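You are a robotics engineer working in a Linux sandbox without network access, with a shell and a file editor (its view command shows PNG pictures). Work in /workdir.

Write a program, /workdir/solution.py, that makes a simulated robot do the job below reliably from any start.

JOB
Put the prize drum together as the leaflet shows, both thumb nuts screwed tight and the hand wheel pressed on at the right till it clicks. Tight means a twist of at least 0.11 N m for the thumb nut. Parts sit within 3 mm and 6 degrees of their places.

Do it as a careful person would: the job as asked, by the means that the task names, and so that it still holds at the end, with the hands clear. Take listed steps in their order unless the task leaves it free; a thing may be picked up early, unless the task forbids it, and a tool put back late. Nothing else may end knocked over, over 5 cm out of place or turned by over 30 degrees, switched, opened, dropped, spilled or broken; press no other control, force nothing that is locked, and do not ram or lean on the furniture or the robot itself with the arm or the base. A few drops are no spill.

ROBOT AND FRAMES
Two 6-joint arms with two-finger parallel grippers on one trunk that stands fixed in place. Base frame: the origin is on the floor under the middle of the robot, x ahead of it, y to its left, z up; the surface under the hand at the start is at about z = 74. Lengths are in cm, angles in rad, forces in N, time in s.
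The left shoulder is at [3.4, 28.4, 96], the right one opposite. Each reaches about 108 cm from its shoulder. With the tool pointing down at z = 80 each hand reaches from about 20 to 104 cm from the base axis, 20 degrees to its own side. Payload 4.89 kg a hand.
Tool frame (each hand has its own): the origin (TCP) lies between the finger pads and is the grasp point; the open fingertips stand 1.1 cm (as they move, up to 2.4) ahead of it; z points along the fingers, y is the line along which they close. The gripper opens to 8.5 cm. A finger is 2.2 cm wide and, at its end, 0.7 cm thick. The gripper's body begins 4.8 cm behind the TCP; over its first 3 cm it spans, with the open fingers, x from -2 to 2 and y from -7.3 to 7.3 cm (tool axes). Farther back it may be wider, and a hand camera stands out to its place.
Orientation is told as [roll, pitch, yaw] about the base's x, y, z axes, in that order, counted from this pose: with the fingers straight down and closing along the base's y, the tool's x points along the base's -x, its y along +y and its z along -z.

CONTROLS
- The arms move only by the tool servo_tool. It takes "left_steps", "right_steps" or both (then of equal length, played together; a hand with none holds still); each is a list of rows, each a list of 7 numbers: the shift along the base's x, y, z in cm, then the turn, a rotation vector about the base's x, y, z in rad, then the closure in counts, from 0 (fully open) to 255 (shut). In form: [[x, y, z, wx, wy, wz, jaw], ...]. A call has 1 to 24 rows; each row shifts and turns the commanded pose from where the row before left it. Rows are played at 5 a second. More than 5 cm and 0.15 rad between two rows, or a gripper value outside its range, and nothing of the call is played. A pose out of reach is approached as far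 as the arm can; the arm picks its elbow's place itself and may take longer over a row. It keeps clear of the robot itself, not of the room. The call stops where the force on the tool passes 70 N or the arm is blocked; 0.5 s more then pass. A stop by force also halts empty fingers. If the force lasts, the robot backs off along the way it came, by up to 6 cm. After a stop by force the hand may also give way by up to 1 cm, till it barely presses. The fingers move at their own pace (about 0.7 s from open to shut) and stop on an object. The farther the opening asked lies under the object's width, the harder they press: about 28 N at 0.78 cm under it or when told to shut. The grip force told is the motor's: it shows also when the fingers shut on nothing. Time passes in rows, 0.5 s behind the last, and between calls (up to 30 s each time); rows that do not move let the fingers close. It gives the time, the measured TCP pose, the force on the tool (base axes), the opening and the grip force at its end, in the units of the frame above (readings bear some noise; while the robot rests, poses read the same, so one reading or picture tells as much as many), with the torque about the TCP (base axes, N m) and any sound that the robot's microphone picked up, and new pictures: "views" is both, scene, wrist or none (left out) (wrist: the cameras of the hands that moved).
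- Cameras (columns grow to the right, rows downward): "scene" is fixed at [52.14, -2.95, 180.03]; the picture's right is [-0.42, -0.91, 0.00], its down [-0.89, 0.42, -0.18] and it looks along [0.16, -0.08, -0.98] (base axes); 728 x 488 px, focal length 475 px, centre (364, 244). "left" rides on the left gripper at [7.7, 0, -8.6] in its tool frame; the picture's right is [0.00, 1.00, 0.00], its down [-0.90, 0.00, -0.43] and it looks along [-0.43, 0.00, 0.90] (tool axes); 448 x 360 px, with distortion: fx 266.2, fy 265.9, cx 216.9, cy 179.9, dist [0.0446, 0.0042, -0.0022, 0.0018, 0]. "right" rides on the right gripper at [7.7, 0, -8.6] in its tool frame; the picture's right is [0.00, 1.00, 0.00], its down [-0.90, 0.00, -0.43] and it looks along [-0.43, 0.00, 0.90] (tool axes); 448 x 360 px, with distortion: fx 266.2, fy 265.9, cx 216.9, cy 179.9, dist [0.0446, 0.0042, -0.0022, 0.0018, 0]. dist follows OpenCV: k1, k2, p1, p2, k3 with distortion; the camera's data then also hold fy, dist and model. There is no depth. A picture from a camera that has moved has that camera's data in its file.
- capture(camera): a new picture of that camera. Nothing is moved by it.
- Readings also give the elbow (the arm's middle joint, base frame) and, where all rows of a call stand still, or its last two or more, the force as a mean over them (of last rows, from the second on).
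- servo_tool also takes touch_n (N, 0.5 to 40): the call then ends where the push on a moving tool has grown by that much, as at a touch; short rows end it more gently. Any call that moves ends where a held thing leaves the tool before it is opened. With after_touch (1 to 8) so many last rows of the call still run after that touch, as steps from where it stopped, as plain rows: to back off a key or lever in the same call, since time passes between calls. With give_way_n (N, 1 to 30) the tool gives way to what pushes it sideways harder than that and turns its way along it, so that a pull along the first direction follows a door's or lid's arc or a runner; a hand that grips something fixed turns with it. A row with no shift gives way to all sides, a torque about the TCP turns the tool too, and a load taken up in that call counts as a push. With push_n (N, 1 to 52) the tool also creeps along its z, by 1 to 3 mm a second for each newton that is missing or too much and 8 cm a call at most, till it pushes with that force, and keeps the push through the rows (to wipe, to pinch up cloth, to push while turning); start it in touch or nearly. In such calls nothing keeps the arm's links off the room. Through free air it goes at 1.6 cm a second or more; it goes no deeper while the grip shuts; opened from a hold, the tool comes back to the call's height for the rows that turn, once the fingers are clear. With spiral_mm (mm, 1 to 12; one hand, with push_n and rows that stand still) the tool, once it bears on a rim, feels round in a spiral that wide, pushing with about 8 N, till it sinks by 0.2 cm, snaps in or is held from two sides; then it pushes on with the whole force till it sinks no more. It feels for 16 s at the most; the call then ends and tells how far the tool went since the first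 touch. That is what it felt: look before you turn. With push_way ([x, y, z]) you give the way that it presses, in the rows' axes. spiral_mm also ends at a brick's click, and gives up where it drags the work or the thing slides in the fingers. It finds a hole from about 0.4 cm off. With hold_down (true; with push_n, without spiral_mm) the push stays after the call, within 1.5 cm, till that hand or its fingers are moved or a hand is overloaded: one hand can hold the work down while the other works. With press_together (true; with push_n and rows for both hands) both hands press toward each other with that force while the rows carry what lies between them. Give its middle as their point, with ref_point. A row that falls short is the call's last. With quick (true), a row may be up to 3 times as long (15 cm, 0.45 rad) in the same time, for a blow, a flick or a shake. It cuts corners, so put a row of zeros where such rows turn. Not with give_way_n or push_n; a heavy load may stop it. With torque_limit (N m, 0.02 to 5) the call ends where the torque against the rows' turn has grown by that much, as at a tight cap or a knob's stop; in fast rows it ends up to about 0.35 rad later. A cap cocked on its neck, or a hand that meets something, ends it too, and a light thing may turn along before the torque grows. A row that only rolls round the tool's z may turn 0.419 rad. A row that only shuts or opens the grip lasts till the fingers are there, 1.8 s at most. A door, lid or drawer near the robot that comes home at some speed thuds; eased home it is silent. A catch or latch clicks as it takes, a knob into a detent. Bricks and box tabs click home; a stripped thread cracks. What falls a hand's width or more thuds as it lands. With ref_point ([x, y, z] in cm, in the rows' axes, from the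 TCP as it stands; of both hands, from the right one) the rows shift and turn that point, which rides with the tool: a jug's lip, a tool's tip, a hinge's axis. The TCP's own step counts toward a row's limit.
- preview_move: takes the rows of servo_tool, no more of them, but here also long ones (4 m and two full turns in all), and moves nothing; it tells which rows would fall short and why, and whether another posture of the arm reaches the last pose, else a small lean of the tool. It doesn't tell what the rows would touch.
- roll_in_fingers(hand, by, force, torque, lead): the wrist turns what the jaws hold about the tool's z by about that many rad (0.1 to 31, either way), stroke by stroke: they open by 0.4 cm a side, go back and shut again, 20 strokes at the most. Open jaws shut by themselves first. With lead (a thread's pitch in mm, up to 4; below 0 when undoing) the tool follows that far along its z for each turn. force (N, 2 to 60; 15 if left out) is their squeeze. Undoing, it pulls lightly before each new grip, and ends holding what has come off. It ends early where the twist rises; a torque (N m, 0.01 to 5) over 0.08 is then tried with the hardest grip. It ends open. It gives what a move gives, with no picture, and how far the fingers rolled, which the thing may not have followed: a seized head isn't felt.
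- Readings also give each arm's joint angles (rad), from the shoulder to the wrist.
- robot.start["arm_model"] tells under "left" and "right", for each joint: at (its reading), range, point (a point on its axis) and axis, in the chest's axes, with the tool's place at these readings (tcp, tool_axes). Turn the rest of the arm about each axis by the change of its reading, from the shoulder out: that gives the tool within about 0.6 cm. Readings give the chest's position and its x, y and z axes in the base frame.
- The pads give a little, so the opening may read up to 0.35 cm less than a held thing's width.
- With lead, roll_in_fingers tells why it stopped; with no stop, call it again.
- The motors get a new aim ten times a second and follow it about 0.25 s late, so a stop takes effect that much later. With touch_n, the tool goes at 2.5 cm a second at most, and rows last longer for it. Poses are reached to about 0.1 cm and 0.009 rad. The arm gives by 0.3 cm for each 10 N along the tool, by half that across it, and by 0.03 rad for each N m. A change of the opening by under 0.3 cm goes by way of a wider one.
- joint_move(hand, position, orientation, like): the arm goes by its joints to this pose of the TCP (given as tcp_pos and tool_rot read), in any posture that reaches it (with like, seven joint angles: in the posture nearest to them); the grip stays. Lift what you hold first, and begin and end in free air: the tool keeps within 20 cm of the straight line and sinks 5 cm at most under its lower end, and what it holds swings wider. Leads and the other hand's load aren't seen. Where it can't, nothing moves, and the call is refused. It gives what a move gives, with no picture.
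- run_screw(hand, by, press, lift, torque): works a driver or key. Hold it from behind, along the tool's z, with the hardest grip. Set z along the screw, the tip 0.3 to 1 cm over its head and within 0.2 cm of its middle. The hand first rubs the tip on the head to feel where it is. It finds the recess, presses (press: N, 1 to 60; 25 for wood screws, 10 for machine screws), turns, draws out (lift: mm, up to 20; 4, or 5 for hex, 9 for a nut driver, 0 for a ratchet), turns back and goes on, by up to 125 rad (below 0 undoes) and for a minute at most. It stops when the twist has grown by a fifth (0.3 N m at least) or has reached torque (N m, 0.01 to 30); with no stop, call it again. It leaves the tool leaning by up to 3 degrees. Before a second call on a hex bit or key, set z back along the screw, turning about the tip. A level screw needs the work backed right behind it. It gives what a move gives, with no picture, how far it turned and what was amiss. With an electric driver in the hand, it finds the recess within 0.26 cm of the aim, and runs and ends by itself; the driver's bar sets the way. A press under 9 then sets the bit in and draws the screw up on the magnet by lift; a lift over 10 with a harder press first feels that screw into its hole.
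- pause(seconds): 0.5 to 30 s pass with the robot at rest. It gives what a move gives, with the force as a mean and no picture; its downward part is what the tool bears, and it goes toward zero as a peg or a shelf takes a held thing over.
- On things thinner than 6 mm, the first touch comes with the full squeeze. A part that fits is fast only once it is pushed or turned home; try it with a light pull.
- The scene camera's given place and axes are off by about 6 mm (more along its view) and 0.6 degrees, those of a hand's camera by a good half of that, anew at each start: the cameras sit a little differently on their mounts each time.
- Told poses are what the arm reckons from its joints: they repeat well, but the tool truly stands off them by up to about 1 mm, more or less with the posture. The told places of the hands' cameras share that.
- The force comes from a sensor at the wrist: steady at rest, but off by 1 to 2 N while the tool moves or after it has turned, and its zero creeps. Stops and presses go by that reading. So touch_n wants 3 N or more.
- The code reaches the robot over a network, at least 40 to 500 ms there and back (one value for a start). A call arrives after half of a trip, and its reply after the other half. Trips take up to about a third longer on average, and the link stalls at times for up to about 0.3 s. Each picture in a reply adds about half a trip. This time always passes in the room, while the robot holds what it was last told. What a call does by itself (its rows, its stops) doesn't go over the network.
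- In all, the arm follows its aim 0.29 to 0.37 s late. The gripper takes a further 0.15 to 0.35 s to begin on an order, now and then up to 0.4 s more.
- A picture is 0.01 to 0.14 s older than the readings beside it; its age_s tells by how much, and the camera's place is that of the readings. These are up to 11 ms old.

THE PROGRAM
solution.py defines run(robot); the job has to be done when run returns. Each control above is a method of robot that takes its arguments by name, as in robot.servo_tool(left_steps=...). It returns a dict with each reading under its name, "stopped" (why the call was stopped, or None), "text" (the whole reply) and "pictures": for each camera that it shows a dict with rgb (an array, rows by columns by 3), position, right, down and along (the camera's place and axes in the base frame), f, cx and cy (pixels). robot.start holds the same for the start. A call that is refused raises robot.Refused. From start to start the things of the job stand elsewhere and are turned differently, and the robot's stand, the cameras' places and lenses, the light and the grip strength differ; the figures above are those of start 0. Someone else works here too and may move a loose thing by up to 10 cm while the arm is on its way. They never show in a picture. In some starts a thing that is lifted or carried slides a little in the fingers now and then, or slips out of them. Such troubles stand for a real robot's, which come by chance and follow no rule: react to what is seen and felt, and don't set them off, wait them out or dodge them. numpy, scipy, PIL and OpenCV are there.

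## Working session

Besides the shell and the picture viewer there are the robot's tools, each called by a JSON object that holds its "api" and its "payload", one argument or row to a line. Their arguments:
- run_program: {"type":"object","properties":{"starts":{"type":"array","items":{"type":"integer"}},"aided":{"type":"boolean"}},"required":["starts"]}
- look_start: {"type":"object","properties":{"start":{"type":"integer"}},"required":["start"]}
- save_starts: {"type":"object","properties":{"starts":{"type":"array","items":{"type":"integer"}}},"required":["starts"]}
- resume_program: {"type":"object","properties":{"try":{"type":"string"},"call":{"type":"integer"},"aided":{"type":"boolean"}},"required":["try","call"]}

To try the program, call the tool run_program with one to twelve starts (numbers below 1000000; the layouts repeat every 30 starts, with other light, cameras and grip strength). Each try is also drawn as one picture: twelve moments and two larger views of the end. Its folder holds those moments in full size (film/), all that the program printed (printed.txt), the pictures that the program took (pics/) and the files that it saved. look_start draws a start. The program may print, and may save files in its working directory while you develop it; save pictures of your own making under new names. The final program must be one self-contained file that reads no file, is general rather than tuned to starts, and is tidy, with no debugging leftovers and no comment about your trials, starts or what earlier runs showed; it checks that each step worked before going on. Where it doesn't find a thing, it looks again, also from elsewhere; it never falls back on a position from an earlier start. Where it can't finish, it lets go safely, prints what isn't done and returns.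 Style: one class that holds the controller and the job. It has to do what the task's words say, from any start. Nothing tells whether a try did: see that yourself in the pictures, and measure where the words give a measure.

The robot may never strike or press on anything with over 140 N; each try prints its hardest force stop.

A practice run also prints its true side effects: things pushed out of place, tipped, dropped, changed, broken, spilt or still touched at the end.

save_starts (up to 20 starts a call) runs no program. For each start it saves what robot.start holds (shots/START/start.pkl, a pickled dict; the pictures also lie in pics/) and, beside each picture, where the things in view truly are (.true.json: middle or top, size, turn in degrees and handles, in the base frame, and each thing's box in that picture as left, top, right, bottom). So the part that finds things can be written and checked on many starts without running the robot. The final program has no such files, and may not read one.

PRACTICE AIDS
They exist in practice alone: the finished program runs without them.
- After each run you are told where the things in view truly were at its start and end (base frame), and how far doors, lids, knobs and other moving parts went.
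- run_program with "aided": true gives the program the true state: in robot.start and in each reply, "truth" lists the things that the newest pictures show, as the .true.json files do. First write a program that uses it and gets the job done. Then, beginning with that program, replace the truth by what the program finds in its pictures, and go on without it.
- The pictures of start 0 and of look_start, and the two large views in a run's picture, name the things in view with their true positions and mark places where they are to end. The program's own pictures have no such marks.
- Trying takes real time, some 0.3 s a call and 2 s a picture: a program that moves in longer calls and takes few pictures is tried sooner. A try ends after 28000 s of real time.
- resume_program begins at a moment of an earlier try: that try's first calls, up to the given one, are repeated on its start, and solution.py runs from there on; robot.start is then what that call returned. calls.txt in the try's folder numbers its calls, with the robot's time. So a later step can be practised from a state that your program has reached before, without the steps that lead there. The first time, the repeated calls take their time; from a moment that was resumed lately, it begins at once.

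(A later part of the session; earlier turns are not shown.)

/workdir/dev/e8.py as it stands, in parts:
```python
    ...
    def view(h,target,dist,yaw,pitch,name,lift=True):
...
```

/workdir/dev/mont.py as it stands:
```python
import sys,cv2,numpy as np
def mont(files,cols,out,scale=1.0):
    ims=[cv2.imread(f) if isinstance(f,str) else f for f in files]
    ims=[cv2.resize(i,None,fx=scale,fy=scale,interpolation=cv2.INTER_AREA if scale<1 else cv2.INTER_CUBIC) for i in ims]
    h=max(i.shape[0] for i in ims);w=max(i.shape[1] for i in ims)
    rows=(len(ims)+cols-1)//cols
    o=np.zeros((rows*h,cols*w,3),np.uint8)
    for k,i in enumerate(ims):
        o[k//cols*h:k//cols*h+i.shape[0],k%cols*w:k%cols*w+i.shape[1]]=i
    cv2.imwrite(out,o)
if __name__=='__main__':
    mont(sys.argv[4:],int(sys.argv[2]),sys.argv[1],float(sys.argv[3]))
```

```bash
cd /workdir; mkdir -p src; cat > src/a_head.py <<'E'
"""Puts the prize drum together as its leaflet shows.

Lengths are in cm and angles in rad.  A pose is a 4 x 4 matrix in the robot's base frame.
"""
import itertools
import math

import cv2
import numpy as np
from scipy.spatial.transform import Rotation

X, Y, Z = np.eye(3)
DEG = math.pi / 180
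TABLE = 74.0
FELT = TABLE + 0.8
HANDS = ("left", "right")


# ---------------------------------------------------------------------------- geometry

def unit(v):
    return v / np.maximum(np.linalg.norm(v, axis=-1, keepdims=True), 1e-12)


def turn(vector):
    return Rotation.from_rotvec(vector).as_matrix()


def turn_between(a, b):
    """The rotation vector that takes the axes a to the axes b."""
    return Rotation.from_matrix(b @ a.T).as_rotvec()


def angle(a, b):
    return math.acos(np.clip(unit(a) @ unit(b), -1, 1))


def pose(position=(0, 0, 0), axes=np.eye(3)):
    result = np.eye(4)
    result[:3, :3], result[:3, 3] = axes, position
    return result


def flat(x, y, z, yaw):
    return pose((x, y, z), turn(Z * yaw))


def yaw_of(frame):
    return math.atan2(frame[1, 0], frame[0, 0])


def inverse(frame):
    return pose(-frame[:3, :3].T @ frame[:3, 3], frame[:3, :3].T)


def apply(frame, points):
    return np.asarray(points, float) @ frame[:3, :3].T + frame[:3, 3]


def shifted(frame, shift):
    return pose(frame[:3, 3] + shift, frame[:3, :3])


def turned(frame, vector, pivot):
    spin = turn(vector)
    return pose(pivot + spin @ (frame[:3, 3] - pivot), spin @ frame[:3, :3])


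def along(direction, hint):
    """Axes whose z is the direction and whose x lies as near to the hint as it can."""
    z = unit(direction)
    y = unit(np.cross(z, hint))
    return np.stack([np.cross(y, z), y, z], 1)

E
cat > src/b_shapes.py <<'E'

# ---------------------------------------------------------------------------- shapes

def circle(radius, z, sides=32, x=0.0, y=0.0):
    a = (np.arange(sides) + 0.5) * 2 * math.pi / sides
    return np.stack([x + radius * np.cos(a), y + radius * np.sin(a), np.full(sides, z)], 1)


def oblong(wide, deep, z, x=0.0, y=0.0):
    return np.array([[x + i * wide / 2, y + j * deep / 2, z] for i, j in ((1, 1), (-1, 1), (-1, -1), (1, -1))])


def solid(foot, top, colour=None, frame=np.eye(4), drawn=True):
    """The convex body between two rings: its faces, and its edges with the two faces at each."""
    foot, top = apply(frame, foot), apply(frame, top)
    n, middle = len(foot), (foot + top).mean(0) / 2
    i, j = np.arange(n), np.roll(np.arange(n), -1)
    caps = [np.cross(ring[1] - ring[0], ring[2] - ring[0]) for ring in (foot, top)]
    normals = unit(np.vstack([np.cross(foot[j] - foot, top - foot), caps]))
    anchors = np.vstack([foot, foot[0], top[0]])
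    normals *= np.sign(((anchors - middle) * normals).sum(1))[:, None]
    faces = np.stack([np.r_[i, i, i], np.r_[np.full(n, n), np.full(n, n + 1), np.roll(i, 1)]], 1)
    return dict(normals=normals, offsets=(normals * anchors).sum(1), faces=faces, colour=colour, drawn=drawn,
                starts=np.vstack([foot, top, foot]), ends=np.vstack([foot[j], top[j], top]),
                sharp=(normals[faces[:, 0]] * normals[faces[:, 1]]).sum(1) < 0.8,
                corners=np.vstack([foot, top]), middle=middle)


def block(wide, deep, z0, z1, x=0.0, y=0.0, **more):
    return solid(oblong(wide, deep, z0, x, y), oblong(wide, deep, z1, x, y), **more)


def lathe(profile, sides=32, **more):
    """The bodies that a list of (radius, height) sweeps round the z axis."""
    return [solid(circle(r0, z0, sides), circle(r1, z1, sides), **more)
            for (r0, z0), (r1, z1) in zip(profile, profile[1:]) if z1 > z0]


def shape(solids=(), loops=()):
    """A thing's model: convex bodies, and the rims of its hollows."""
    return dict(solids=list(solids), loops=list(loops))

E
cat > src/d_vision.py <<'E'

# ---------------------------------------------------------------------------- pictures

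def project(view, points):
    """Pixels of points in the base frame, and their depths."""
    local = apply(inverse(view["camera"]), points)
    depth = np.maximum(local[..., 2], 1e-3)
    x, y = local[..., 0] / depth, local[..., 1] / depth
    k1, k2, p1, p2, k3 = view["dist"]
    r2 = np.minimum(x * x + y * y, 4.0)
    gain = 1 + r2 * (k1 + r2 * (k2 + r2 * k3))
    bent = np.stack([x * gain + 2 * p1 * x * y + p2 * (r2 + 2 * x * x),
                     y * gain + p1 * (r2 + 2 * y * y) + 2 * p2 * x * y], -1)
    return bent * view["focal"] + view["centre"], local[..., 2]


def framed(view, pixels, margin):
    height, width = view["rgb"].shape[:2]
    return ((pixels >= margin) & (pixels <= np.array([width, height]) - 1 - margin)).all(-1)


def sample(image, pixels):
    pixels = pixels.astype(np.float32)
    return cv2.remap(image, pixels[..., 0], pixels[..., 1], cv2.INTER_LINEAR, borderMode=cv2.BORDER_REPLICATE)


def hidden(eye, points, frame, solids):
    """Which points the bodies at this pose hide from the eye."""
    back = inverse(frame)
    eye, points = apply(back, eye), apply(back, points)
    result = np.zeros(len(points), bool)
    for body in solids:
        start = body["normals"] @ eye - body["offsets"] + 0.012
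        slope = (points - eye) @ body["normals"].T
        cross = -start / np.where(np.abs(slope) < 1e-9, 1e-9, slope)
        enters = np.where(slope < 0, cross, 0).max(1)
        leaves = np.where(slope >= 0, cross, 1).min(1)
        result |= enters < np.minimum(leaves, 1)
    return result


def outline(view, model, frame, screens=(), step=3.0):
    """Points on the edges of a thing that this view shows, with their pixels and outward normals."""
    eye = view["camera"][:3, 3]
    local = apply(inverse(frame), eye)
    starts, ends, inner, colours = [], [], [], []
    for body in model["solids"]:
        facing = (body["normals"] @ local > body["offsets"])[body["faces"]]
        rim = facing[:, 0] != facing[:, 1]
        keep = (rim | (facing.all(1) & body["sharp"])) & body["drawn"]
        starts.append(body["starts"][keep])
        ends.append(body["ends"][keep])
        inner.append(np.tile(body["middle"], (keep.sum(), 1)))
        colours += [body["colour"] if outer else None for outer in rim[keep]]
    for loop in model["loops"]:
        starts.append(loop)
        ends.append(np.roll(loop, -1, 0))
        inner.append(np.tile(loop.mean(0), (len(loop), 1)))
        colours += [None] * len(loop)
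    starts, ends, inner = (apply(frame, np.vstack(v)) for v in (starts, ends, inner))
    length = np.linalg.norm(project(view, starts)[0] - project(view, ends)[0], axis=1)
    count = np.clip(np.round(length / step), 1, 60).astype(int)
    edge = np.repeat(np.arange(len(count)), count)
    share = (np.arange(len(edge)) - np.repeat(np.cumsum(count) - count, count) + 0.5) / count[edge]
    way = (ends - starts)[edge]
    points = starts[edge] + way * share[:, None]
    pixels, depth = project(view, points)
    tangent = unit(project(view, points + 0.01 * unit(way))[0] - pixels)
    normals = tangent[:, ::-1] * [1, -1]
    normals *= np.sign(((pixels - project(view, inner[edge])[0]) * normals).sum(1, keepdims=True) + 1e-9)
    keep = framed(view, pixels, 3) & (depth > 2)
    for place, solids in [(frame, model["solids"]), *view["screens"], *screens]:
        keep[keep] = ~hidden(eye, points[keep], place, solids)
    points, pixels, normals = points[keep], pixels[keep], normals[keep]
    pull = np.stack([((project(view, points + 0.01 * axis)[0] - pixels) * normals).sum(1) / 0.01
                     for axis in (X, Y, Z)], 1)
    return dict(points=points, pixels=pixels, normals=normals, pull=pull, edge=edge[keep], share=share[keep],
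                weights=np.minimum(length / count / step, 1)[edge][keep],
                colours=np.array(colours, object)[edge][keep])


def edge_profiles(view, line, reach):
    """How much of an edge the picture shows at each half pixel along the normals of an outline."""
    offsets = np.arange(-2 * reach - 4, 2 * reach + 5) / 2
    across = line["pixels"][:, None] + line["normals"][:, None] * offsets[None, :, None]
    side = (line["normals"][:, ::-1] * [1, -1])[:, None]
    rgb = sum(sample(view["rgb"], across + side * s) for s in (-1, 0, 1)) / 3
    slope = rgb[:, 2:] - rgb[:, :-2]
    grey = slope.mean(2, keepdims=True)
    size = np.sqrt(grey[..., 0] ** 2 + 4 * ((slope - grey) ** 2).sum(2))
    light = cv2.blur(rgb.mean(2), (13, 1))[:, 1:-1] + 15
    return size[:, 3:-3], (size / light)[:, 3:-3], across[:, 4:-4]


def nearest_edges(view, line, reach):
    """For each point of an outline, how far outward the picture's edge lies, and how clear it is."""
    size, contrast, _ = edge_profiles(view, line, reach + 1)
    offsets = (np.arange(size.shape[1]) - size.shape[1] // 2) / 2
    peak = np.zeros(size.shape, bool)
    peak[:, 2:-2] = (size[:, 2:-2] >= size[:, 1:-3]) & (size[:, 2:-2] > size[:, 3:-1])
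    merit = peak * contrast / (contrast + 0.12) * np.exp(-0.5 * (offsets / (0.6 * reach)) ** 2)
    row, best = np.arange(len(size)), np.clip(merit.argmax(1), 2, size.shape[1] - 3)
    before, at, after = (size[row, best + k] for k in (-2, 0, 2))
    fine = np.clip((before - after) / np.minimum(2 * (before - 2 * at + after), -1e-6), -0.5, 0.5)
    clear = np.clip((contrast[row, best] - 0.025) / 0.08, 0, 1) * (merit[row, best] > 0)
    return offsets[best] + fine, clear


def rows_of(line, axes, pivot):
    """Pixels that an outline moves outward for shifts along, and turns about, these axes."""
    return np.hstack([line["pull"] @ axes, np.cross(line["points"] - pivot, line["pull"]) @ axes])


def moved(frame, step, axes, pivot):
    return shifted(turned(frame, axes @ step[3:], pivot), axes @ step[:3])

E
cat > dev/data.py <<'E'
import pickle,sys,glob,os
import numpy as np,cv2
sys.path.insert(0,'/workdir/dev')
from mont import mont
exec(''.join(open(f).read() for f in sorted(glob.glob('/workdir/src/[a-f]_*.py'))))
np.set_printoptions(suppress=True,linewidth=200,precision=3)
MOUNT0=pose((7.67,0,-8.66),np.array([[0,1,0],[-.9027,0,-.4303],[-.4303,0,.9027]]).T)
def mkview(c,mount=None,width=8.5):
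    A=np.c_[c['right'],c['down'],c['along']]; U,_,V=np.linalg.svd(A); cam=pose(c['position'],U@V)
    v=dict(rgb=c['rgb'].astype(np.float32),camera=cam,dist=np.array(c.get('dist',np.zeros(5))),focal=np.array([c['f'],c.get('fy',c['f'])]),centre=np.array([c['cx'],c['cy']]),screens=[])
    if 'dist' in c:
        v['tool']=cam@inverse(MOUNT0)
        if mount is not None: v['camera']=v['tool']@mount
        if 'fingers' in globals(): v['screens']=[(v['tool'],fingers(width))]
    return v
def load(s):
    L=pickle.load(open(f'/workdir/runs/011_start{s}/log.pkl','rb'))
    T={}
    for n,h,c,r in L:
        for t in r['truth']:
            if not any(t['centre']==u['centre'] for u in T.setdefault(t['name'],[])): T[t['name']].append(t)
    return {n:c for n,h,c,r in L},T
def draw(view,items,scale=3,crop=None,gain=1.3):
    im=cv2.resize(np.clip(view['rgb'][:,:,::-1]*gain,0,255).astype(np.uint8),None,fx=scale,fy=scale,interpolation=cv2.INTER_CUBIC)
    P=[]
    for model,frame in items:
        l=outline(view,model,frame); P.append(l['pixels'])
        for p in l['pixels']: cv2.circle(im,tuple(int(x) for x in ((p+0.5)*scale-0.5)*16),12,(255,255,0),-1,cv2.LINE_AA,4)
    P=np.vstack(P)
    if crop and len(P):
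        a=np.maximum(P.min(0)-crop,0)*scale; b=(P.max(0)+crop)*scale
        im=im[int(a[1]):int(b[1]),int(a[0]):int(b[0])]
    return im
def tp(t,z): return flat(t['centre'][0],t['centre'][1],z,t['yaw']*DEG)
E
cd dev; python3 - <<'E'
from data import *
C,T=load(4)
tray=shape([],[oblong(24,25,1.4)])
ims=[draw(mkview(C[n]),[(tray,tp(T[t][0],74))],2) for n,t in (('left_cal0','drum post tray'),('right_cal1','drum wheel tray'))]
ims+=[cv2.resize(np.clip(C[n]['rgb'][:,:,::-1]*2.,0,255).astype(np.uint8),None,fx=2,fy=2) for n in ('left_half','left_shut')]
mont(ims,2,'../v/a.png')
E
```

```text
(no output)
```

View /workdir/v/a.png

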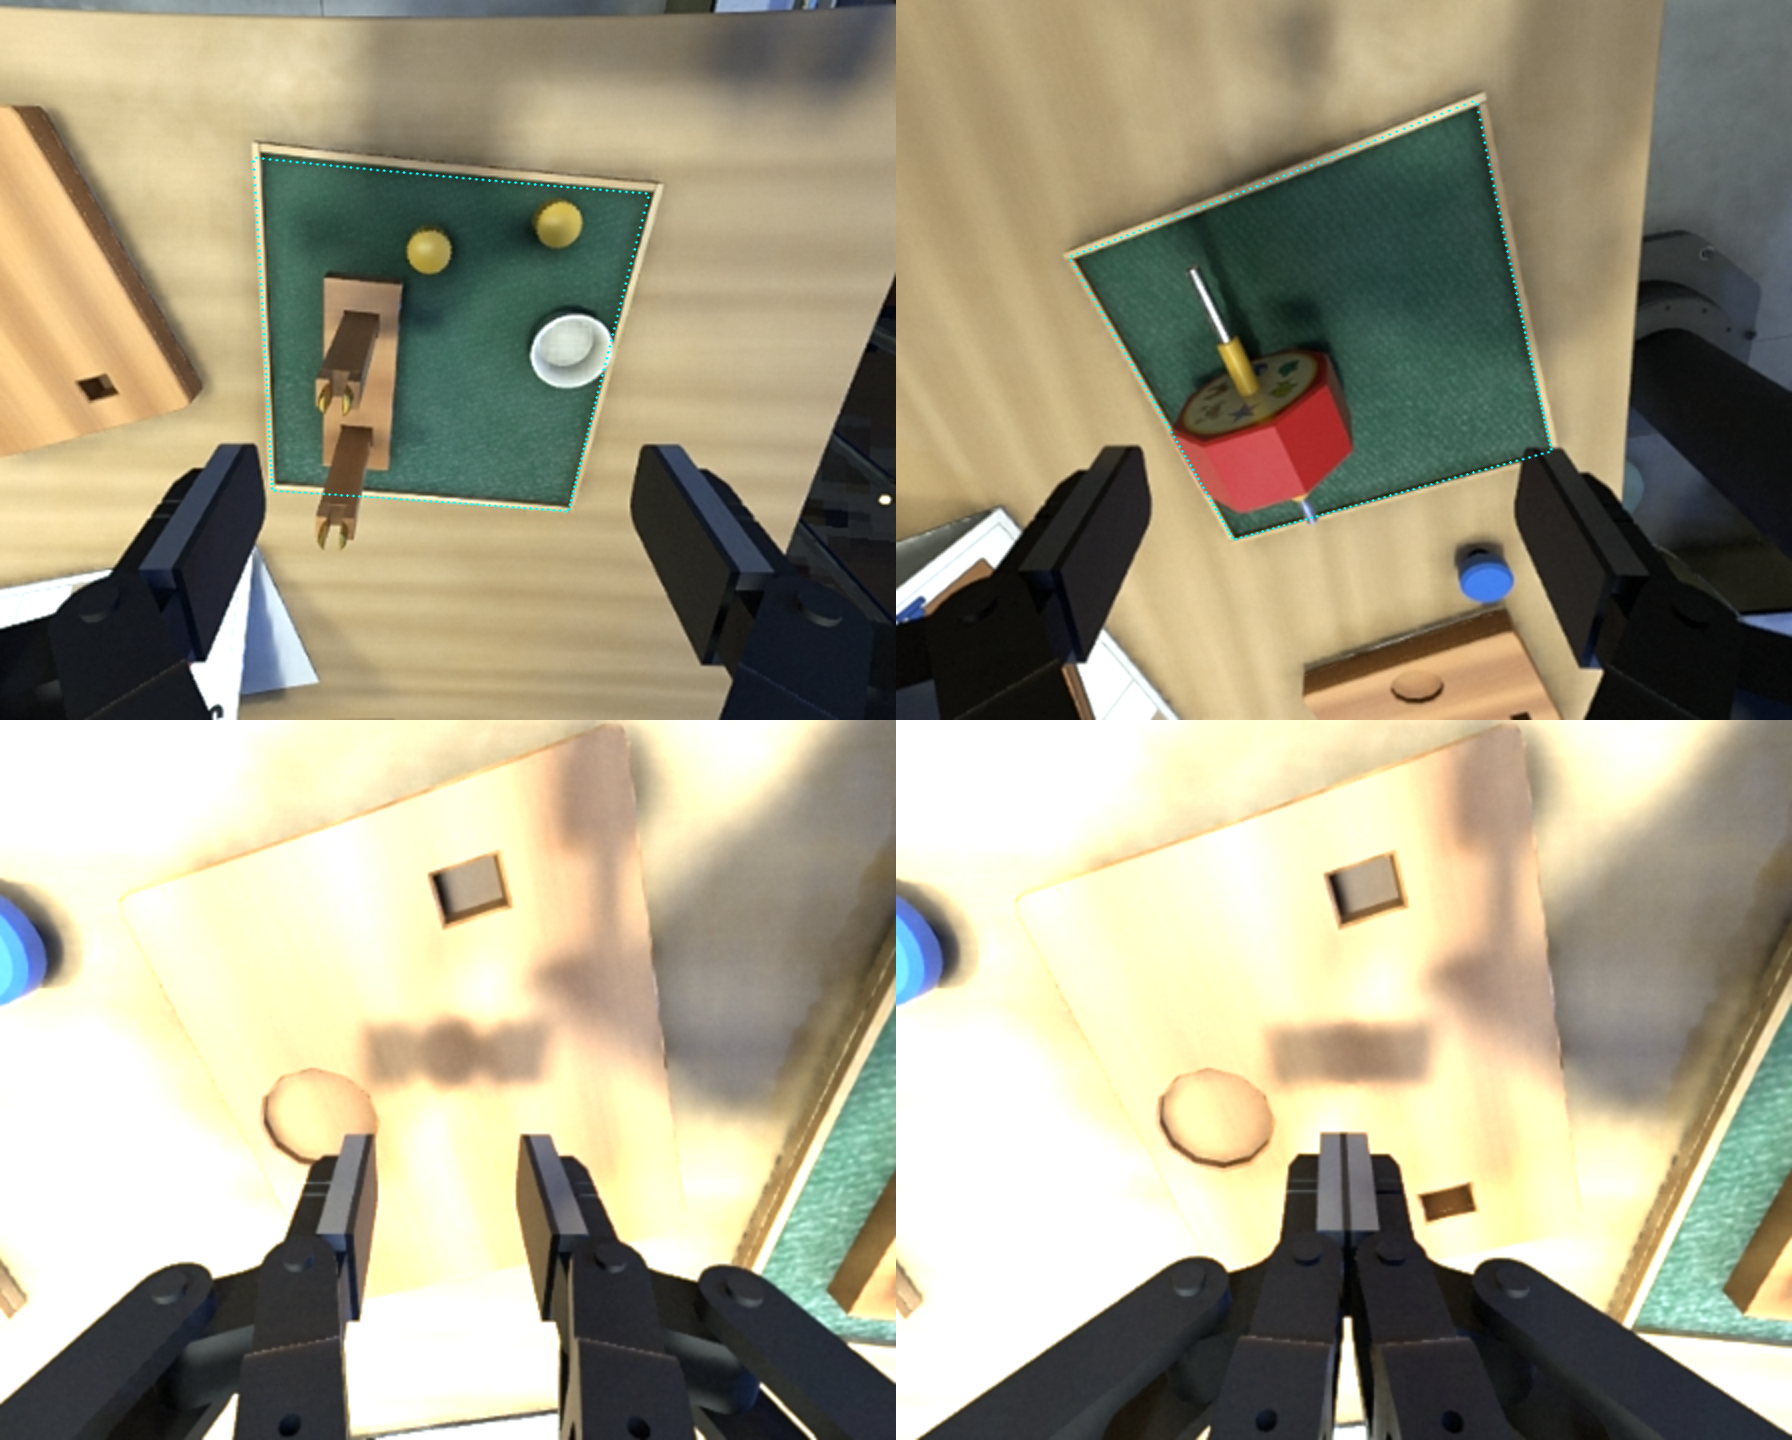

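```bash
cd /workdir; ls; ls src dev runs; cat src/a_head.py src/b_shapes.py src/d_vision.py
```

```text
dev
pics
runs
shots
solution.py
src
start0
v
dev:
data.py
e1.py
e2.py
e3.py
e4.py
e5.py
e6.py
e7.py
e8.py
lib0.py
mont.py
rect.py

runs:
003_start2
004_start1
005_start7
006_start7
007_start7
008_start7
009_start7
010_start7
011_start0
011_start11
011_start22
011_start4
011_start5
011_start9

src:
a_head.py
b_shapes.py
d_vision.py
"""Puts the prize drum together as its leaflet shows.

Lengths are in cm and angles in rad.  A pose is a 4 x 4 matrix in the robot's base frame.
"""
import itertools
import math

import cv2
import numpy as np
from scipy.spatial.transform import Rotation

X, Y, Z = np.eye(3)
DEG = math.pi / 180
TABLE = 74.0
FELT = TABLE + 0.8
HANDS = ("left", "right")


# ---------------------------------------------------------------------------- geometry

def unit(v):
    return v / np.maximum(np.linalg.norm(v, axis=-1, keepdims=True), 1e-12)


def turn(vector):
    return Rotation.from_rotvec(vector).as_matrix()


def turn_between(a, b):
    """The rotation vector that takes the axes a to the axes b."""
    return Rotation.from_matrix(b @ a.T).as_rotvec()


def angle(a, b):
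    return math.acos(np.clip(unit(a) @ unit(b), -1, 1))


def pose(position=(0, 0, 0), axes=np.eye(3)):
    result = np.eye(4)
    result[:3, :3], result[:3, 3] = axes, position
    return result


def flat(x, y, z, yaw):
    return pose((x, y, z), turn(Z * yaw))


def yaw_of(frame):
    return math.atan2(frame[1, 0], frame[0, 0])


def inverse(frame):
    return pose(-frame[:3, :3].T @ frame[:3, 3], frame[:3, :3].T)


def apply(frame, points):
    return np.asarray(points, float) @ frame[:3, :3].T + frame[:3, 3]


def shifted(frame, shift):
    return pose(frame[:3, 3] + shift, frame[:3, :3])


def turned(frame, vector, pivot):
    spin = turn(vector)
    return pose(pivot + spin @ (frame[:3, 3] - pivot), spin @ frame[:3, :3])


def along(direction, hint):
    """Axes whose z is the direction and whose x lies as near to the hint as it can."""
    z = unit(direction)
    y = unit(np.cross(z, hint))
    return np.stack([np.cross(y, z), y, z], 1)


# ---------------------------------------------------------------------------- shapes

def circle(radius, z, sides=32, x=0.0, y=0.0):
    a = (np.arange(sides) + 0.5) * 2 * math.pi / sides
    return np.stack([x + radius * np.cos(a), y + radius * np.sin(a), np.full(sides, z)], 1)


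def oblong(wide, deep, z, x=0.0, y=0.0):
    return np.array([[x + i * wide / 2, y + j * deep / 2, z] for i, j in ((1, 1), (-1, 1), (-1, -1), (1, -1))])


def solid(foot, top, colour=None, frame=np.eye(4), drawn=True):
    """The convex body between two rings: its faces, and its edges with the two faces at each."""
    foot, top = apply(frame, foot), apply(frame, top)
    n, middle = len(foot), (foot + top).mean(0) / 2
    i, j = np.arange(n), np.roll(np.arange(n), -1)
    caps = [np.cross(ring[1] - ring[0], ring[2] - ring[0]) for ring in (foot, top)]
    normals = unit(np.vstack([np.cross(foot[j] - foot, top - foot), caps]))
    anchors = np.vstack([foot, foot[0], top[0]])
    normals *= np.sign(((anchors - middle) * normals).sum(1))[:, None]
    faces = np.stack([np.r_[i, i, i], np.r_[np.full(n, n), np.full(n, n + 1), np.roll(i, 1)]], 1)
    return dict(normals=normals, offsets=(normals * anchors).sum(1), faces=faces, colour=colour, drawn=drawn,
                starts=np.vstack([foot, top, foot]), ends=np.vstack([foot[j], top[j], top]),
                sharp=(normals[faces[:, 0]] * normals[faces[:, 1]]).sum(1) < 0.8,
                corners=np.vstack([foot, top]), middle=middle)


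def block(wide, deep, z0, z1, x=0.0, y=0.0, **more):
    return solid(oblong(wide, deep, z0, x, y), oblong(wide, deep, z1, x, y), **more)


def lathe(profile, sides=32, **more):
    """The bodies that a list of (radius, height) sweeps round the z axis."""
    return [solid(circle(r0, z0, sides), circle(r1, z1, sides), **more)
            for (r0, z0), (r1, z1) in zip(profile, profile[1:]) if z1 > z0]


def shape(solids=(), loops=()):
    """A thing's model: convex bodies, and the rims of its hollows."""
    return dict(solids=list(solids), loops=list(loops))


# ---------------------------------------------------------------------------- pictures

def project(view, points):
    """Pixels of points in the base frame, and their depths."""
    local = apply(inverse(view["camera"]), points)
    depth = np.maximum(local[..., 2], 1e-3)
    x, y = local[..., 0] / depth, local[..., 1] / depth
    k1, k2, p1, p2, k3 = view["dist"]
    r2 = np.minimum(x * x + y * y, 4.0)
    gain = 1 + r2 * (k1 + r2 * (k2 + r2 * k3))
    bent = np.stack([x * gain + 2 * p1 * x * y + p2 * (r2 + 2 * x * x),
                     y * gain + p1 * (r2 + 2 * y * y) + 2 * p2 * x * y], -1)
    return bent * view["focal"] + view["centre"], local[..., 2]


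def framed(view, pixels, margin):
    height, width = view["rgb"].shape[:2]
    return ((pixels >= margin) & (pixels <= np.array([width, height]) - 1 - margin)).all(-1)


def sample(image, pixels):
    pixels = pixels.astype(np.float32)
    return cv2.remap(image, pixels[..., 0], pixels[..., 1], cv2.INTER_LINEAR, borderMode=cv2.BORDER_REPLICATE)


def hidden(eye, points, frame, solids):
    """Which points the bodies at this pose hide from the eye."""
    back = inverse(frame)
    eye, points = apply(back, eye), apply(back, points)
    result = np.zeros(len(points), bool)
    for body in solids:
        start = body["normals"] @ eye - body["offsets"] + 0.012
        slope = (points - eye) @ body["normals"].T
        cross = -start / np.where(np.abs(slope) < 1e-9, 1e-9, slope)
        enters = np.where(slope < 0, cross, 0).max(1)
        leaves = np.where(slope >= 0, cross, 1).min(1)
        result |= enters < np.minimum(leaves, 1)
    return result


def outline(view, model, frame, screens=(), step=3.0):
    """Points on the edges of a thing that this view shows, with their pixels and outward normals."""
    eye = view["camera"][:3, 3]
    local = apply(inverse(frame), eye)
    starts, ends, inner, colours = [], [], [], []
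    for body in model["solids"]:
        facing = (body["normals"] @ local > body["offsets"])[body["faces"]]
        rim = facing[:, 0] != facing[:, 1]
        keep = (rim | (facing.all(1) & body["sharp"])) & body["drawn"]
        starts.append(body["starts"][keep])
        ends.append(body["ends"][keep])
        inner.append(np.tile(body["middle"], (keep.sum(), 1)))
        colours += [body["colour"] if outer else None for outer in rim[keep]]
    for loop in model["loops"]:
        starts.append(loop)
        ends.append(np.roll(loop, -1, 0))
        inner.append(np.tile(loop.mean(0), (len(loop), 1)))
        colours += [None] * len(loop)
    starts, ends, inner = (apply(frame, np.vstack(v)) for v in (starts, ends, inner))
    length = np.linalg.norm(project(view, starts)[0] - project(view, ends)[0], axis=1)
    count = np.clip(np.round(length / step), 1, 60).astype(int)
    edge = np.repeat(np.arange(len(count)), count)
    share = (np.arange(len(edge)) - np.repeat(np.cumsum(count) - count, count) + 0.5) / count[edge]
    way = (ends - starts)[edge]
    points = starts[edge] + way * share[:, None]
    pixels, depth = project(view, points)
    tangent = unit(project(view, points + 0.01 * unit(way))[0] - pixels)
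    normals = tangent[:, ::-1] * [1, -1]
    normals *= np.sign(((pixels - project(view, inner[edge])[0]) * normals).sum(1, keepdims=True) + 1e-9)
    keep = framed(view, pixels, 3) & (depth > 2)
    for place, solids in [(frame, model["solids"]), *view["screens"], *screens]:
        keep[keep] = ~hidden(eye, points[keep], place, solids)
    points, pixels, normals = points[keep], pixels[keep], normals[keep]
    pull = np.stack([((project(view, points + 0.01 * axis)[0] - pixels) * normals).sum(1) / 0.01
                     for axis in (X, Y, Z)], 1)
    return dict(points=points, pixels=pixels, normals=normals, pull=pull, edge=edge[keep], share=share[keep],
                weights=np.minimum(length / count / step, 1)[edge][keep],
                colours=np.array(colours, object)[edge][keep])


def edge_profiles(view, line, reach):
    """How much of an edge the picture shows at each half pixel along the normals of an outline."""
    offsets = np.arange(-2 * reach - 4, 2 * reach + 5) / 2
    across = line["pixels"][:, None] + line["normals"][:, None] * offsets[None, :, None]
    side = (line["normals"][:, ::-1] * [1, -1])[:, None]
    rgb = sum(sample(view["rgb"], across + side * s) for s in (-1, 0, 1)) / 3
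    slope = rgb[:, 2:] - rgb[:, :-2]
    grey = slope.mean(2, keepdims=True)
    size = np.sqrt(grey[..., 0] ** 2 + 4 * ((slope - grey) ** 2).sum(2))
    light = cv2.blur(rgb.mean(2), (13, 1))[:, 1:-1] + 15
    return size[:, 3:-3], (size / light)[:, 3:-3], across[:, 4:-4]


def nearest_edges(view, line, reach):
    """For each point of an outline, how far outward the picture's edge lies, and how clear it is."""
    size, contrast, _ = edge_profiles(view, line, reach + 1)
    offsets = (np.arange(size.shape[1]) - size.shape[1] // 2) / 2
    peak = np.zeros(size.shape, bool)
    peak[:, 2:-2] = (size[:, 2:-2] >= size[:, 1:-3]) & (size[:, 2:-2] > size[:, 3:-1])
    merit = peak * contrast / (contrast + 0.12) * np.exp(-0.5 * (offsets / (0.6 * reach)) ** 2)
    row, best = np.arange(len(size)), np.clip(merit.argmax(1), 2, size.shape[1] - 3)
    before, at, after = (size[row, best + k] for k in (-2, 0, 2))
    fine = np.clip((before - after) / np.minimum(2 * (before - 2 * at + after), -1e-6), -0.5, 0.5)
    clear = np.clip((contrast[row, best] - 0.025) / 0.08, 0, 1) * (merit[row, best] > 0)
    return offsets[best] + fine, clear


def rows_of(line, axes, pivot):
    """Pixels that an outline moves outward for shifts along, and turns about, these axes."""
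    return np.hstack([line["pull"] @ axes, np.cross(line["points"] - pivot, line["pull"]) @ axes])


def moved(frame, step, axes, pivot):
    return shifted(turned(frame, axes @ step[3:], pivot), axes @ step[:3])
```

```bash
cd /workdir; cat dev/data.py dev/lib0.py dev/mont.py; cat dev/e8.py
```

```text
import pickle,sys,glob,os
import numpy as np,cv2
sys.path.insert(0,'/workdir/dev')
from mont import mont
exec(''.join(open(f).read() for f in sorted(glob.glob('/workdir/src/[a-f]_*.py'))))
np.set_printoptions(suppress=True,linewidth=200,precision=3)
MOUNT0=pose((7.67,0,-8.66),np.array([[0,1,0],[-.9027,0,-.4303],[-.4303,0,.9027]]).T)
def mkview(c,mount=None,width=8.5):
    A=np.c_[c['right'],c['down'],c['along']]; U,_,V=np.linalg.svd(A); cam=pose(c['position'],U@V)
    v=dict(rgb=c['rgb'].astype(np.float32),camera=cam,dist=np.array(c.get('dist',np.zeros(5))),focal=np.array([c['f'],c.get('fy',c['f'])]),centre=np.array([c['cx'],c['cy']]),screens=[])
    if 'dist' in c:
        v['tool']=cam@inverse(MOUNT0)
        if mount is not None: v['camera']=v['tool']@mount
        if 'fingers' in globals(): v['screens']=[(v['tool'],fingers(width))]
    return v
def load(s):
    L=pickle.load(open(f'/workdir/runs/011_start{s}/log.pkl','rb'))
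    T={}
    for n,h,c,r in L:
        for t in r['truth']:
            if not any(t['centre']==u['centre'] for u in T.setdefault(t['name'],[])): T[t['name']].append(t)
    return {n:c for n,h,c,r in L},T
def draw(view,items,scale=3,crop=None,gain=1.3):
    im=cv2.resize(np.clip(view['rgb'][:,:,::-1]*gain,0,255).astype(np.uint8),None,fx=scale,fy=scale,interpolation=cv2.INTER_CUBIC)
    P=[]
    for model,frame in items:
        l=outline(view,model,frame); P.append(l['pixels'])
        for p in l['pixels']: cv2.circle(im,tuple(int(x) for x in ((p+0.5)*scale-0.5)*16),12,(255,255,0),-1,cv2.LINE_AA,4)
    P=np.vstack(P)
    if crop and len(P):
        a=np.maximum(P.min(0)-crop,0)*scale; b=(P.max(0)+crop)*scale
        im=im[int(a[1]):int(b[1]),int(a[0]):int(b[0])]
    return im
def tp(t,z): return flat(t['centre'][0],t['centre'][1],z,t['yaw']*DEG)
import numpy as np, cv2, pickle, math
from scipy.spatial.transform import Rotation as Rot
R0=np.diag([-1.,1,-1])
def rot(rpy): return Rot.from_euler('xyz',rpy).as_matrix()@R0
def rpy(R): return Rot.from_matrix(R@R0.T).as_euler('xyz')
def Rz(a): return Rot.from_euler('z',a).as_matrix()
def Ry(a): return Rot.from_euler('y',a).as_matrix()
def Rx(a): return Rot.from_euler('x',a).as_matrix()
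CAM=np.array([7.7,0,-8.6]); LOOK=np.array([-0.43,0,0.903])
class B:
    def __init__(s,robot):
        s.r=robot; s.last=robot.start; s.jaw={'left':0,'right':0}; s.n=0; s.log=[]
        s.cmd={h:s.pose(h) for h in('left','right')}
    def pose(s,h): return np.array(s.last[h+'_tcp_pos']),rot(s.last[h+'_tool_rot'])
    def go(s,h,p,R=None,jaw=None,v=4.0,w=0.14,views='none',**kw):
        p0,Rr=s.pose(h)
        if R is None:R=Rr
        if jaw is not None: s.jaw[h]=jaw
        d=np.array(p)-p0; rv=Rot.from_matrix(R@Rr.T).as_rotvec()
        n=max(1,math.ceil(np.linalg.norm(d)/v),math.ceil(np.linalg.norm(rv)/w))
        rows=[list(map(float,[*(d/n),*(rv/n),s.jaw[h]]))]*n
        while rows:
            k=dict(kw); k[h+'_steps']=rows[:24]; rows=rows[24:]
            if views!='none' and not rows:k['views']=views
            s.last=s.r.servo_tool(**k)
            if s.last['stopped']: print('STOP',s.last['stopped']); break
        e=np.linalg.norm(s.pose(h)[0]-p)
        if e>0.3: print('short',h,e)
        return s.last
    def snap(s,h,name):
        r=s.r.capture(camera=h)
        pic=r['pictures'][h]
        cv2.imwrite(f'x_{name}.png',pic['rgb'][:,:,::-1])
        s.log.append((name,h,pic,{k:v for k,v in r.items() if k!='pictures'}))
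        return r
    def view(s,h,target,dist,yaw,pitch,name):
        R=Rz(yaw)@Ry(pitch)@R0
        p=np.array(target)-R@(CAM+LOOK*dist)
        s.go(h,p,R); s.r.pause(seconds=0.5); return s.snap(h,name)
    def say(s,h,tag=''):
        r=s.last
        extra=[l for l in r['text'].split('\n') if not l.startswith(('t:','left_','right_','chest','left joints','right joints'))]
        print(tag,h[0],'t',r['t'],r[h+'_tcp_pos'],r[h+'_tool_rot'],'F',r[h+'_contact_force'],'M',r[h+'_ft_torque'],'w',r[h+'_gripper_width'],r[h+'_grasp_force'],[e[:110] for e in extra])
    def rows(s,h,rows,tag='',**kw):
        kw[h+'_steps']=[list(map(float,list(r)+[0]*(6-len(r))))+[s.jaw[h]] for r in rows]
        s.last=s.r.servo_tool(**kw); s.say(h,tag); return s.last
    def grip(s,h,j,tag='grip'):
        s.jaw[h]=j; return s.rows(h,[[0,0,0]],tag)
    def truth(s,n=None,show=True):
        T=s.r.capture(camera='scene')['truth']
        if show: print('  TRUTH',[(t['name'][-5:],t['centre'],t['yaw'],t['tilt']) for t in T if 'tray' not in t['name'] and 'leaf' not in t['name'] and (n is None or n in t['name'])])
        return [t for t in T if n is None or t['name']==n]
def D(deg): return Rz(np.radians(deg))@R0
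class Tap:
    def __init__(s,r): s.r=r; s.start=r.start; s.Refused=r.Refused
    def __getattr__(s,n):
        def f(**k):
            r=getattr(s.r,n)(**k)
            ex=[l[:160] for l in r['text'].split('\n') if not l.startswith(('t:','left_','right_','chest','left joints','right joints','taken','stopped in'))]
            if ex: print('   >>',n,ex)
            return r
        return f
import sys,cv2,numpy as np
def mont(files,cols,out,scale=1.0):
    ims=[cv2.imread(f) if isinstance(f,str) else f for f in files]
    ims=[cv2.resize(i,None,fx=scale,fy=scale,interpolation=cv2.INTER_AREA if scale<1 else cv2.INTER_CUBIC) for i in ims]
    h=max(i.shape[0] for i in ims);w=max(i.shape[1] for i in ims)
    rows=(len(ims)+cols-1)//cols
    o=np.zeros((rows*h,cols*w,3),np.uint8)
    for k,i in enumerate(ims):
        o[k//cols*h:k//cols*h+i.shape[0],k%cols*w:k%cols*w+i.shape[1]]=i
    cv2.imwrite(out,o)
if __name__=='__main__':
    mont(sys.argv[4:],int(sys.argv[2]),sys.argv[1],float(sys.argv[3]))
def run(robot):
    b=B(robot)
    T=robot.capture(camera='scene')['truth']+robot.start['truth']
    def f(n): return [np.array(t['centre']) for t in T if t['name']==n]
    def view(h,target,dist,yaw,pitch,name,lift=True):
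        R=Rz(yaw)@Ry(pitch)@R0
        p=np.array(target)-R@(CAM+LOOK*dist)
        sy=42 if h=='left' else -42
        W=p-24.2*R[:,2]
        if np.hypot(W[0]-6,W[1]-sy)>86: return
        p0=b.pose(h)[0]
        if lift and p0[2]<94: b.go(h,[p0[0],p0[1],95])
        if lift and p[2]<94: b.go(h,[p[0],p[1],95],R)
        b.go(h,p,R); b.last=robot.pause(seconds=0.5); b.snap(h,name); b.log[-1][3]['read']={k:v for k,v in b.last.items() if k not in('pictures','truth')}
    b.go('left',[35,38,108],R0); b.go('right',[35,-42,108],R0); b.snap('scene','scene')
    T=b.log[-1][3]['truth']+T
    base=f('drum base')[0]
    for h,tray,s in (('left','drum post tray',-1),('right','drum wheel tray',1)):
        c=f(tray)[0]
        for i,(d,y) in enumerate([(38,0),(36,1.4),(34,-1.4),(30,0)]):
            view(h,c,d,y,0,f'{h}_cal{i}')
        if h=='left':
            p=f('drum post')[0]
            view(h,p+[0,0,3],21,0,0,'left_post0'); view(h,p+[0,0,3],21,-1.3,0,'left_post1'); view(h,p+[0,0,3],19,-0.6,-0.5,'left_post2')
            view(h,f('thumb nut')[1],21,0,0,'left_nut0'); view(h,f('catch dish')[0],21,0,0,'left_dish0')
        else:
            d=f('prize drum')[0]
            view(h,d,22,0,0,'right_drum0'); view(h,d,22,1.3,0,'right_drum1');view(h,d,22,-1,0,'right_drum2')
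            w=f('hand wheel')[0]
            view(h,w,20,0,0,'right_wheel0'); view(h,w,20,-1.5,-0.3,'right_wheel1'); view(h,w,20,1.5,-0.3,'right_wheel2')
        view(h,base,30,s*0.5,0,f'{h}_base0'); view(h,base,26,s*1.6,0,f'{h}_base1');view(h,base,22,0,0,f'{h}_base2')
        b.grip(h,150); b.snap(h,f'{h}_half'); b.grip(h,255); b.snap(h,f'{h}_shut'); b.jaw[h]=0
        b.go(h,[38,-s*38,108],R0)
    pickle.dump(b.log,open('log.pkl','wb'))
```

View /workdir/start0/pics/000_scene.png

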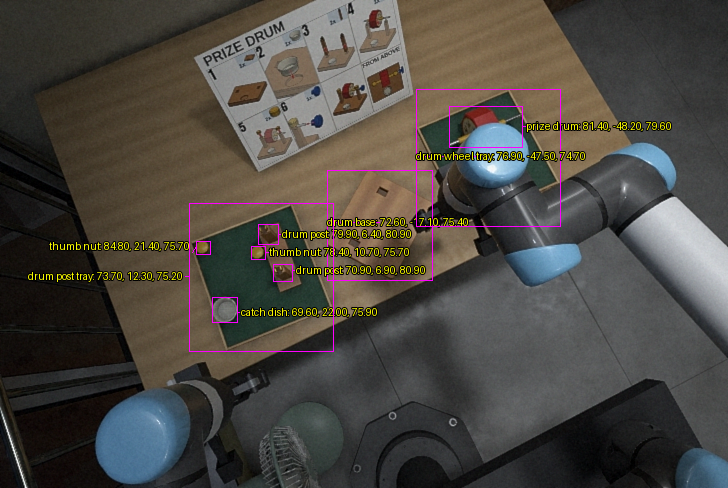

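```bash
cd /workdir; ls runs/011_start4 runs/011_start9; cd runs/011_start4; python ../../dev/mont.py ../../v/m.png 4 0.9 x_left_cal0.png x_left_post0.png x_left_post2.png x_left_nut0.png x_left_dish0.png x_left_base0.png x_left_base2.png x_right_drum0.png x_right_drum1.png x_right_wheel0.png x_right_half.png x_right_shut.png
```

```text
runs/011_start4:
calls.txt
film
film.png
log.pkl
pics
printed.txt
solution.py
x_left_base0.png
x_left_base1.png
x_left_base2.png
x_left_cal0.png
x_left_cal1.png
x_left_cal2.png
x_left_cal3.png
x_left_dish0.png
x_left_half.png
x_left_nut0.png
x_left_post0.png
x_left_post1.png
x_left_post2.png
x_left_shut.png
x_right_base0.png
x_right_base1.png
x_right_base2.png
x_right_cal0.png
x_right_cal1.png
x_right_cal2.png
x_right_cal3.png
x_right_drum0.png
x_right_drum1.png
x_right_drum2.png
x_right_half.png
x_right_shut.png
x_right_wheel0.png
x_right_wheel1.png
x_right_wheel2.png
x_scene.png

runs/011_start9:
calls.txt
film
film.png
pics
printed.txt
solution.py
x_left_base0.png
x_left_base1.png
x_left_base2.png
x_left_cal0.png
x_left_cal1.png
x_left_cal2.png
x_left_cal3.png
x_left_dish0.png
x_left_half.png
x_left_nut0.png
x_left_post0.png
x_left_post1.png
x_left_post2.png
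x_left_shut.png
x_scene.png
```

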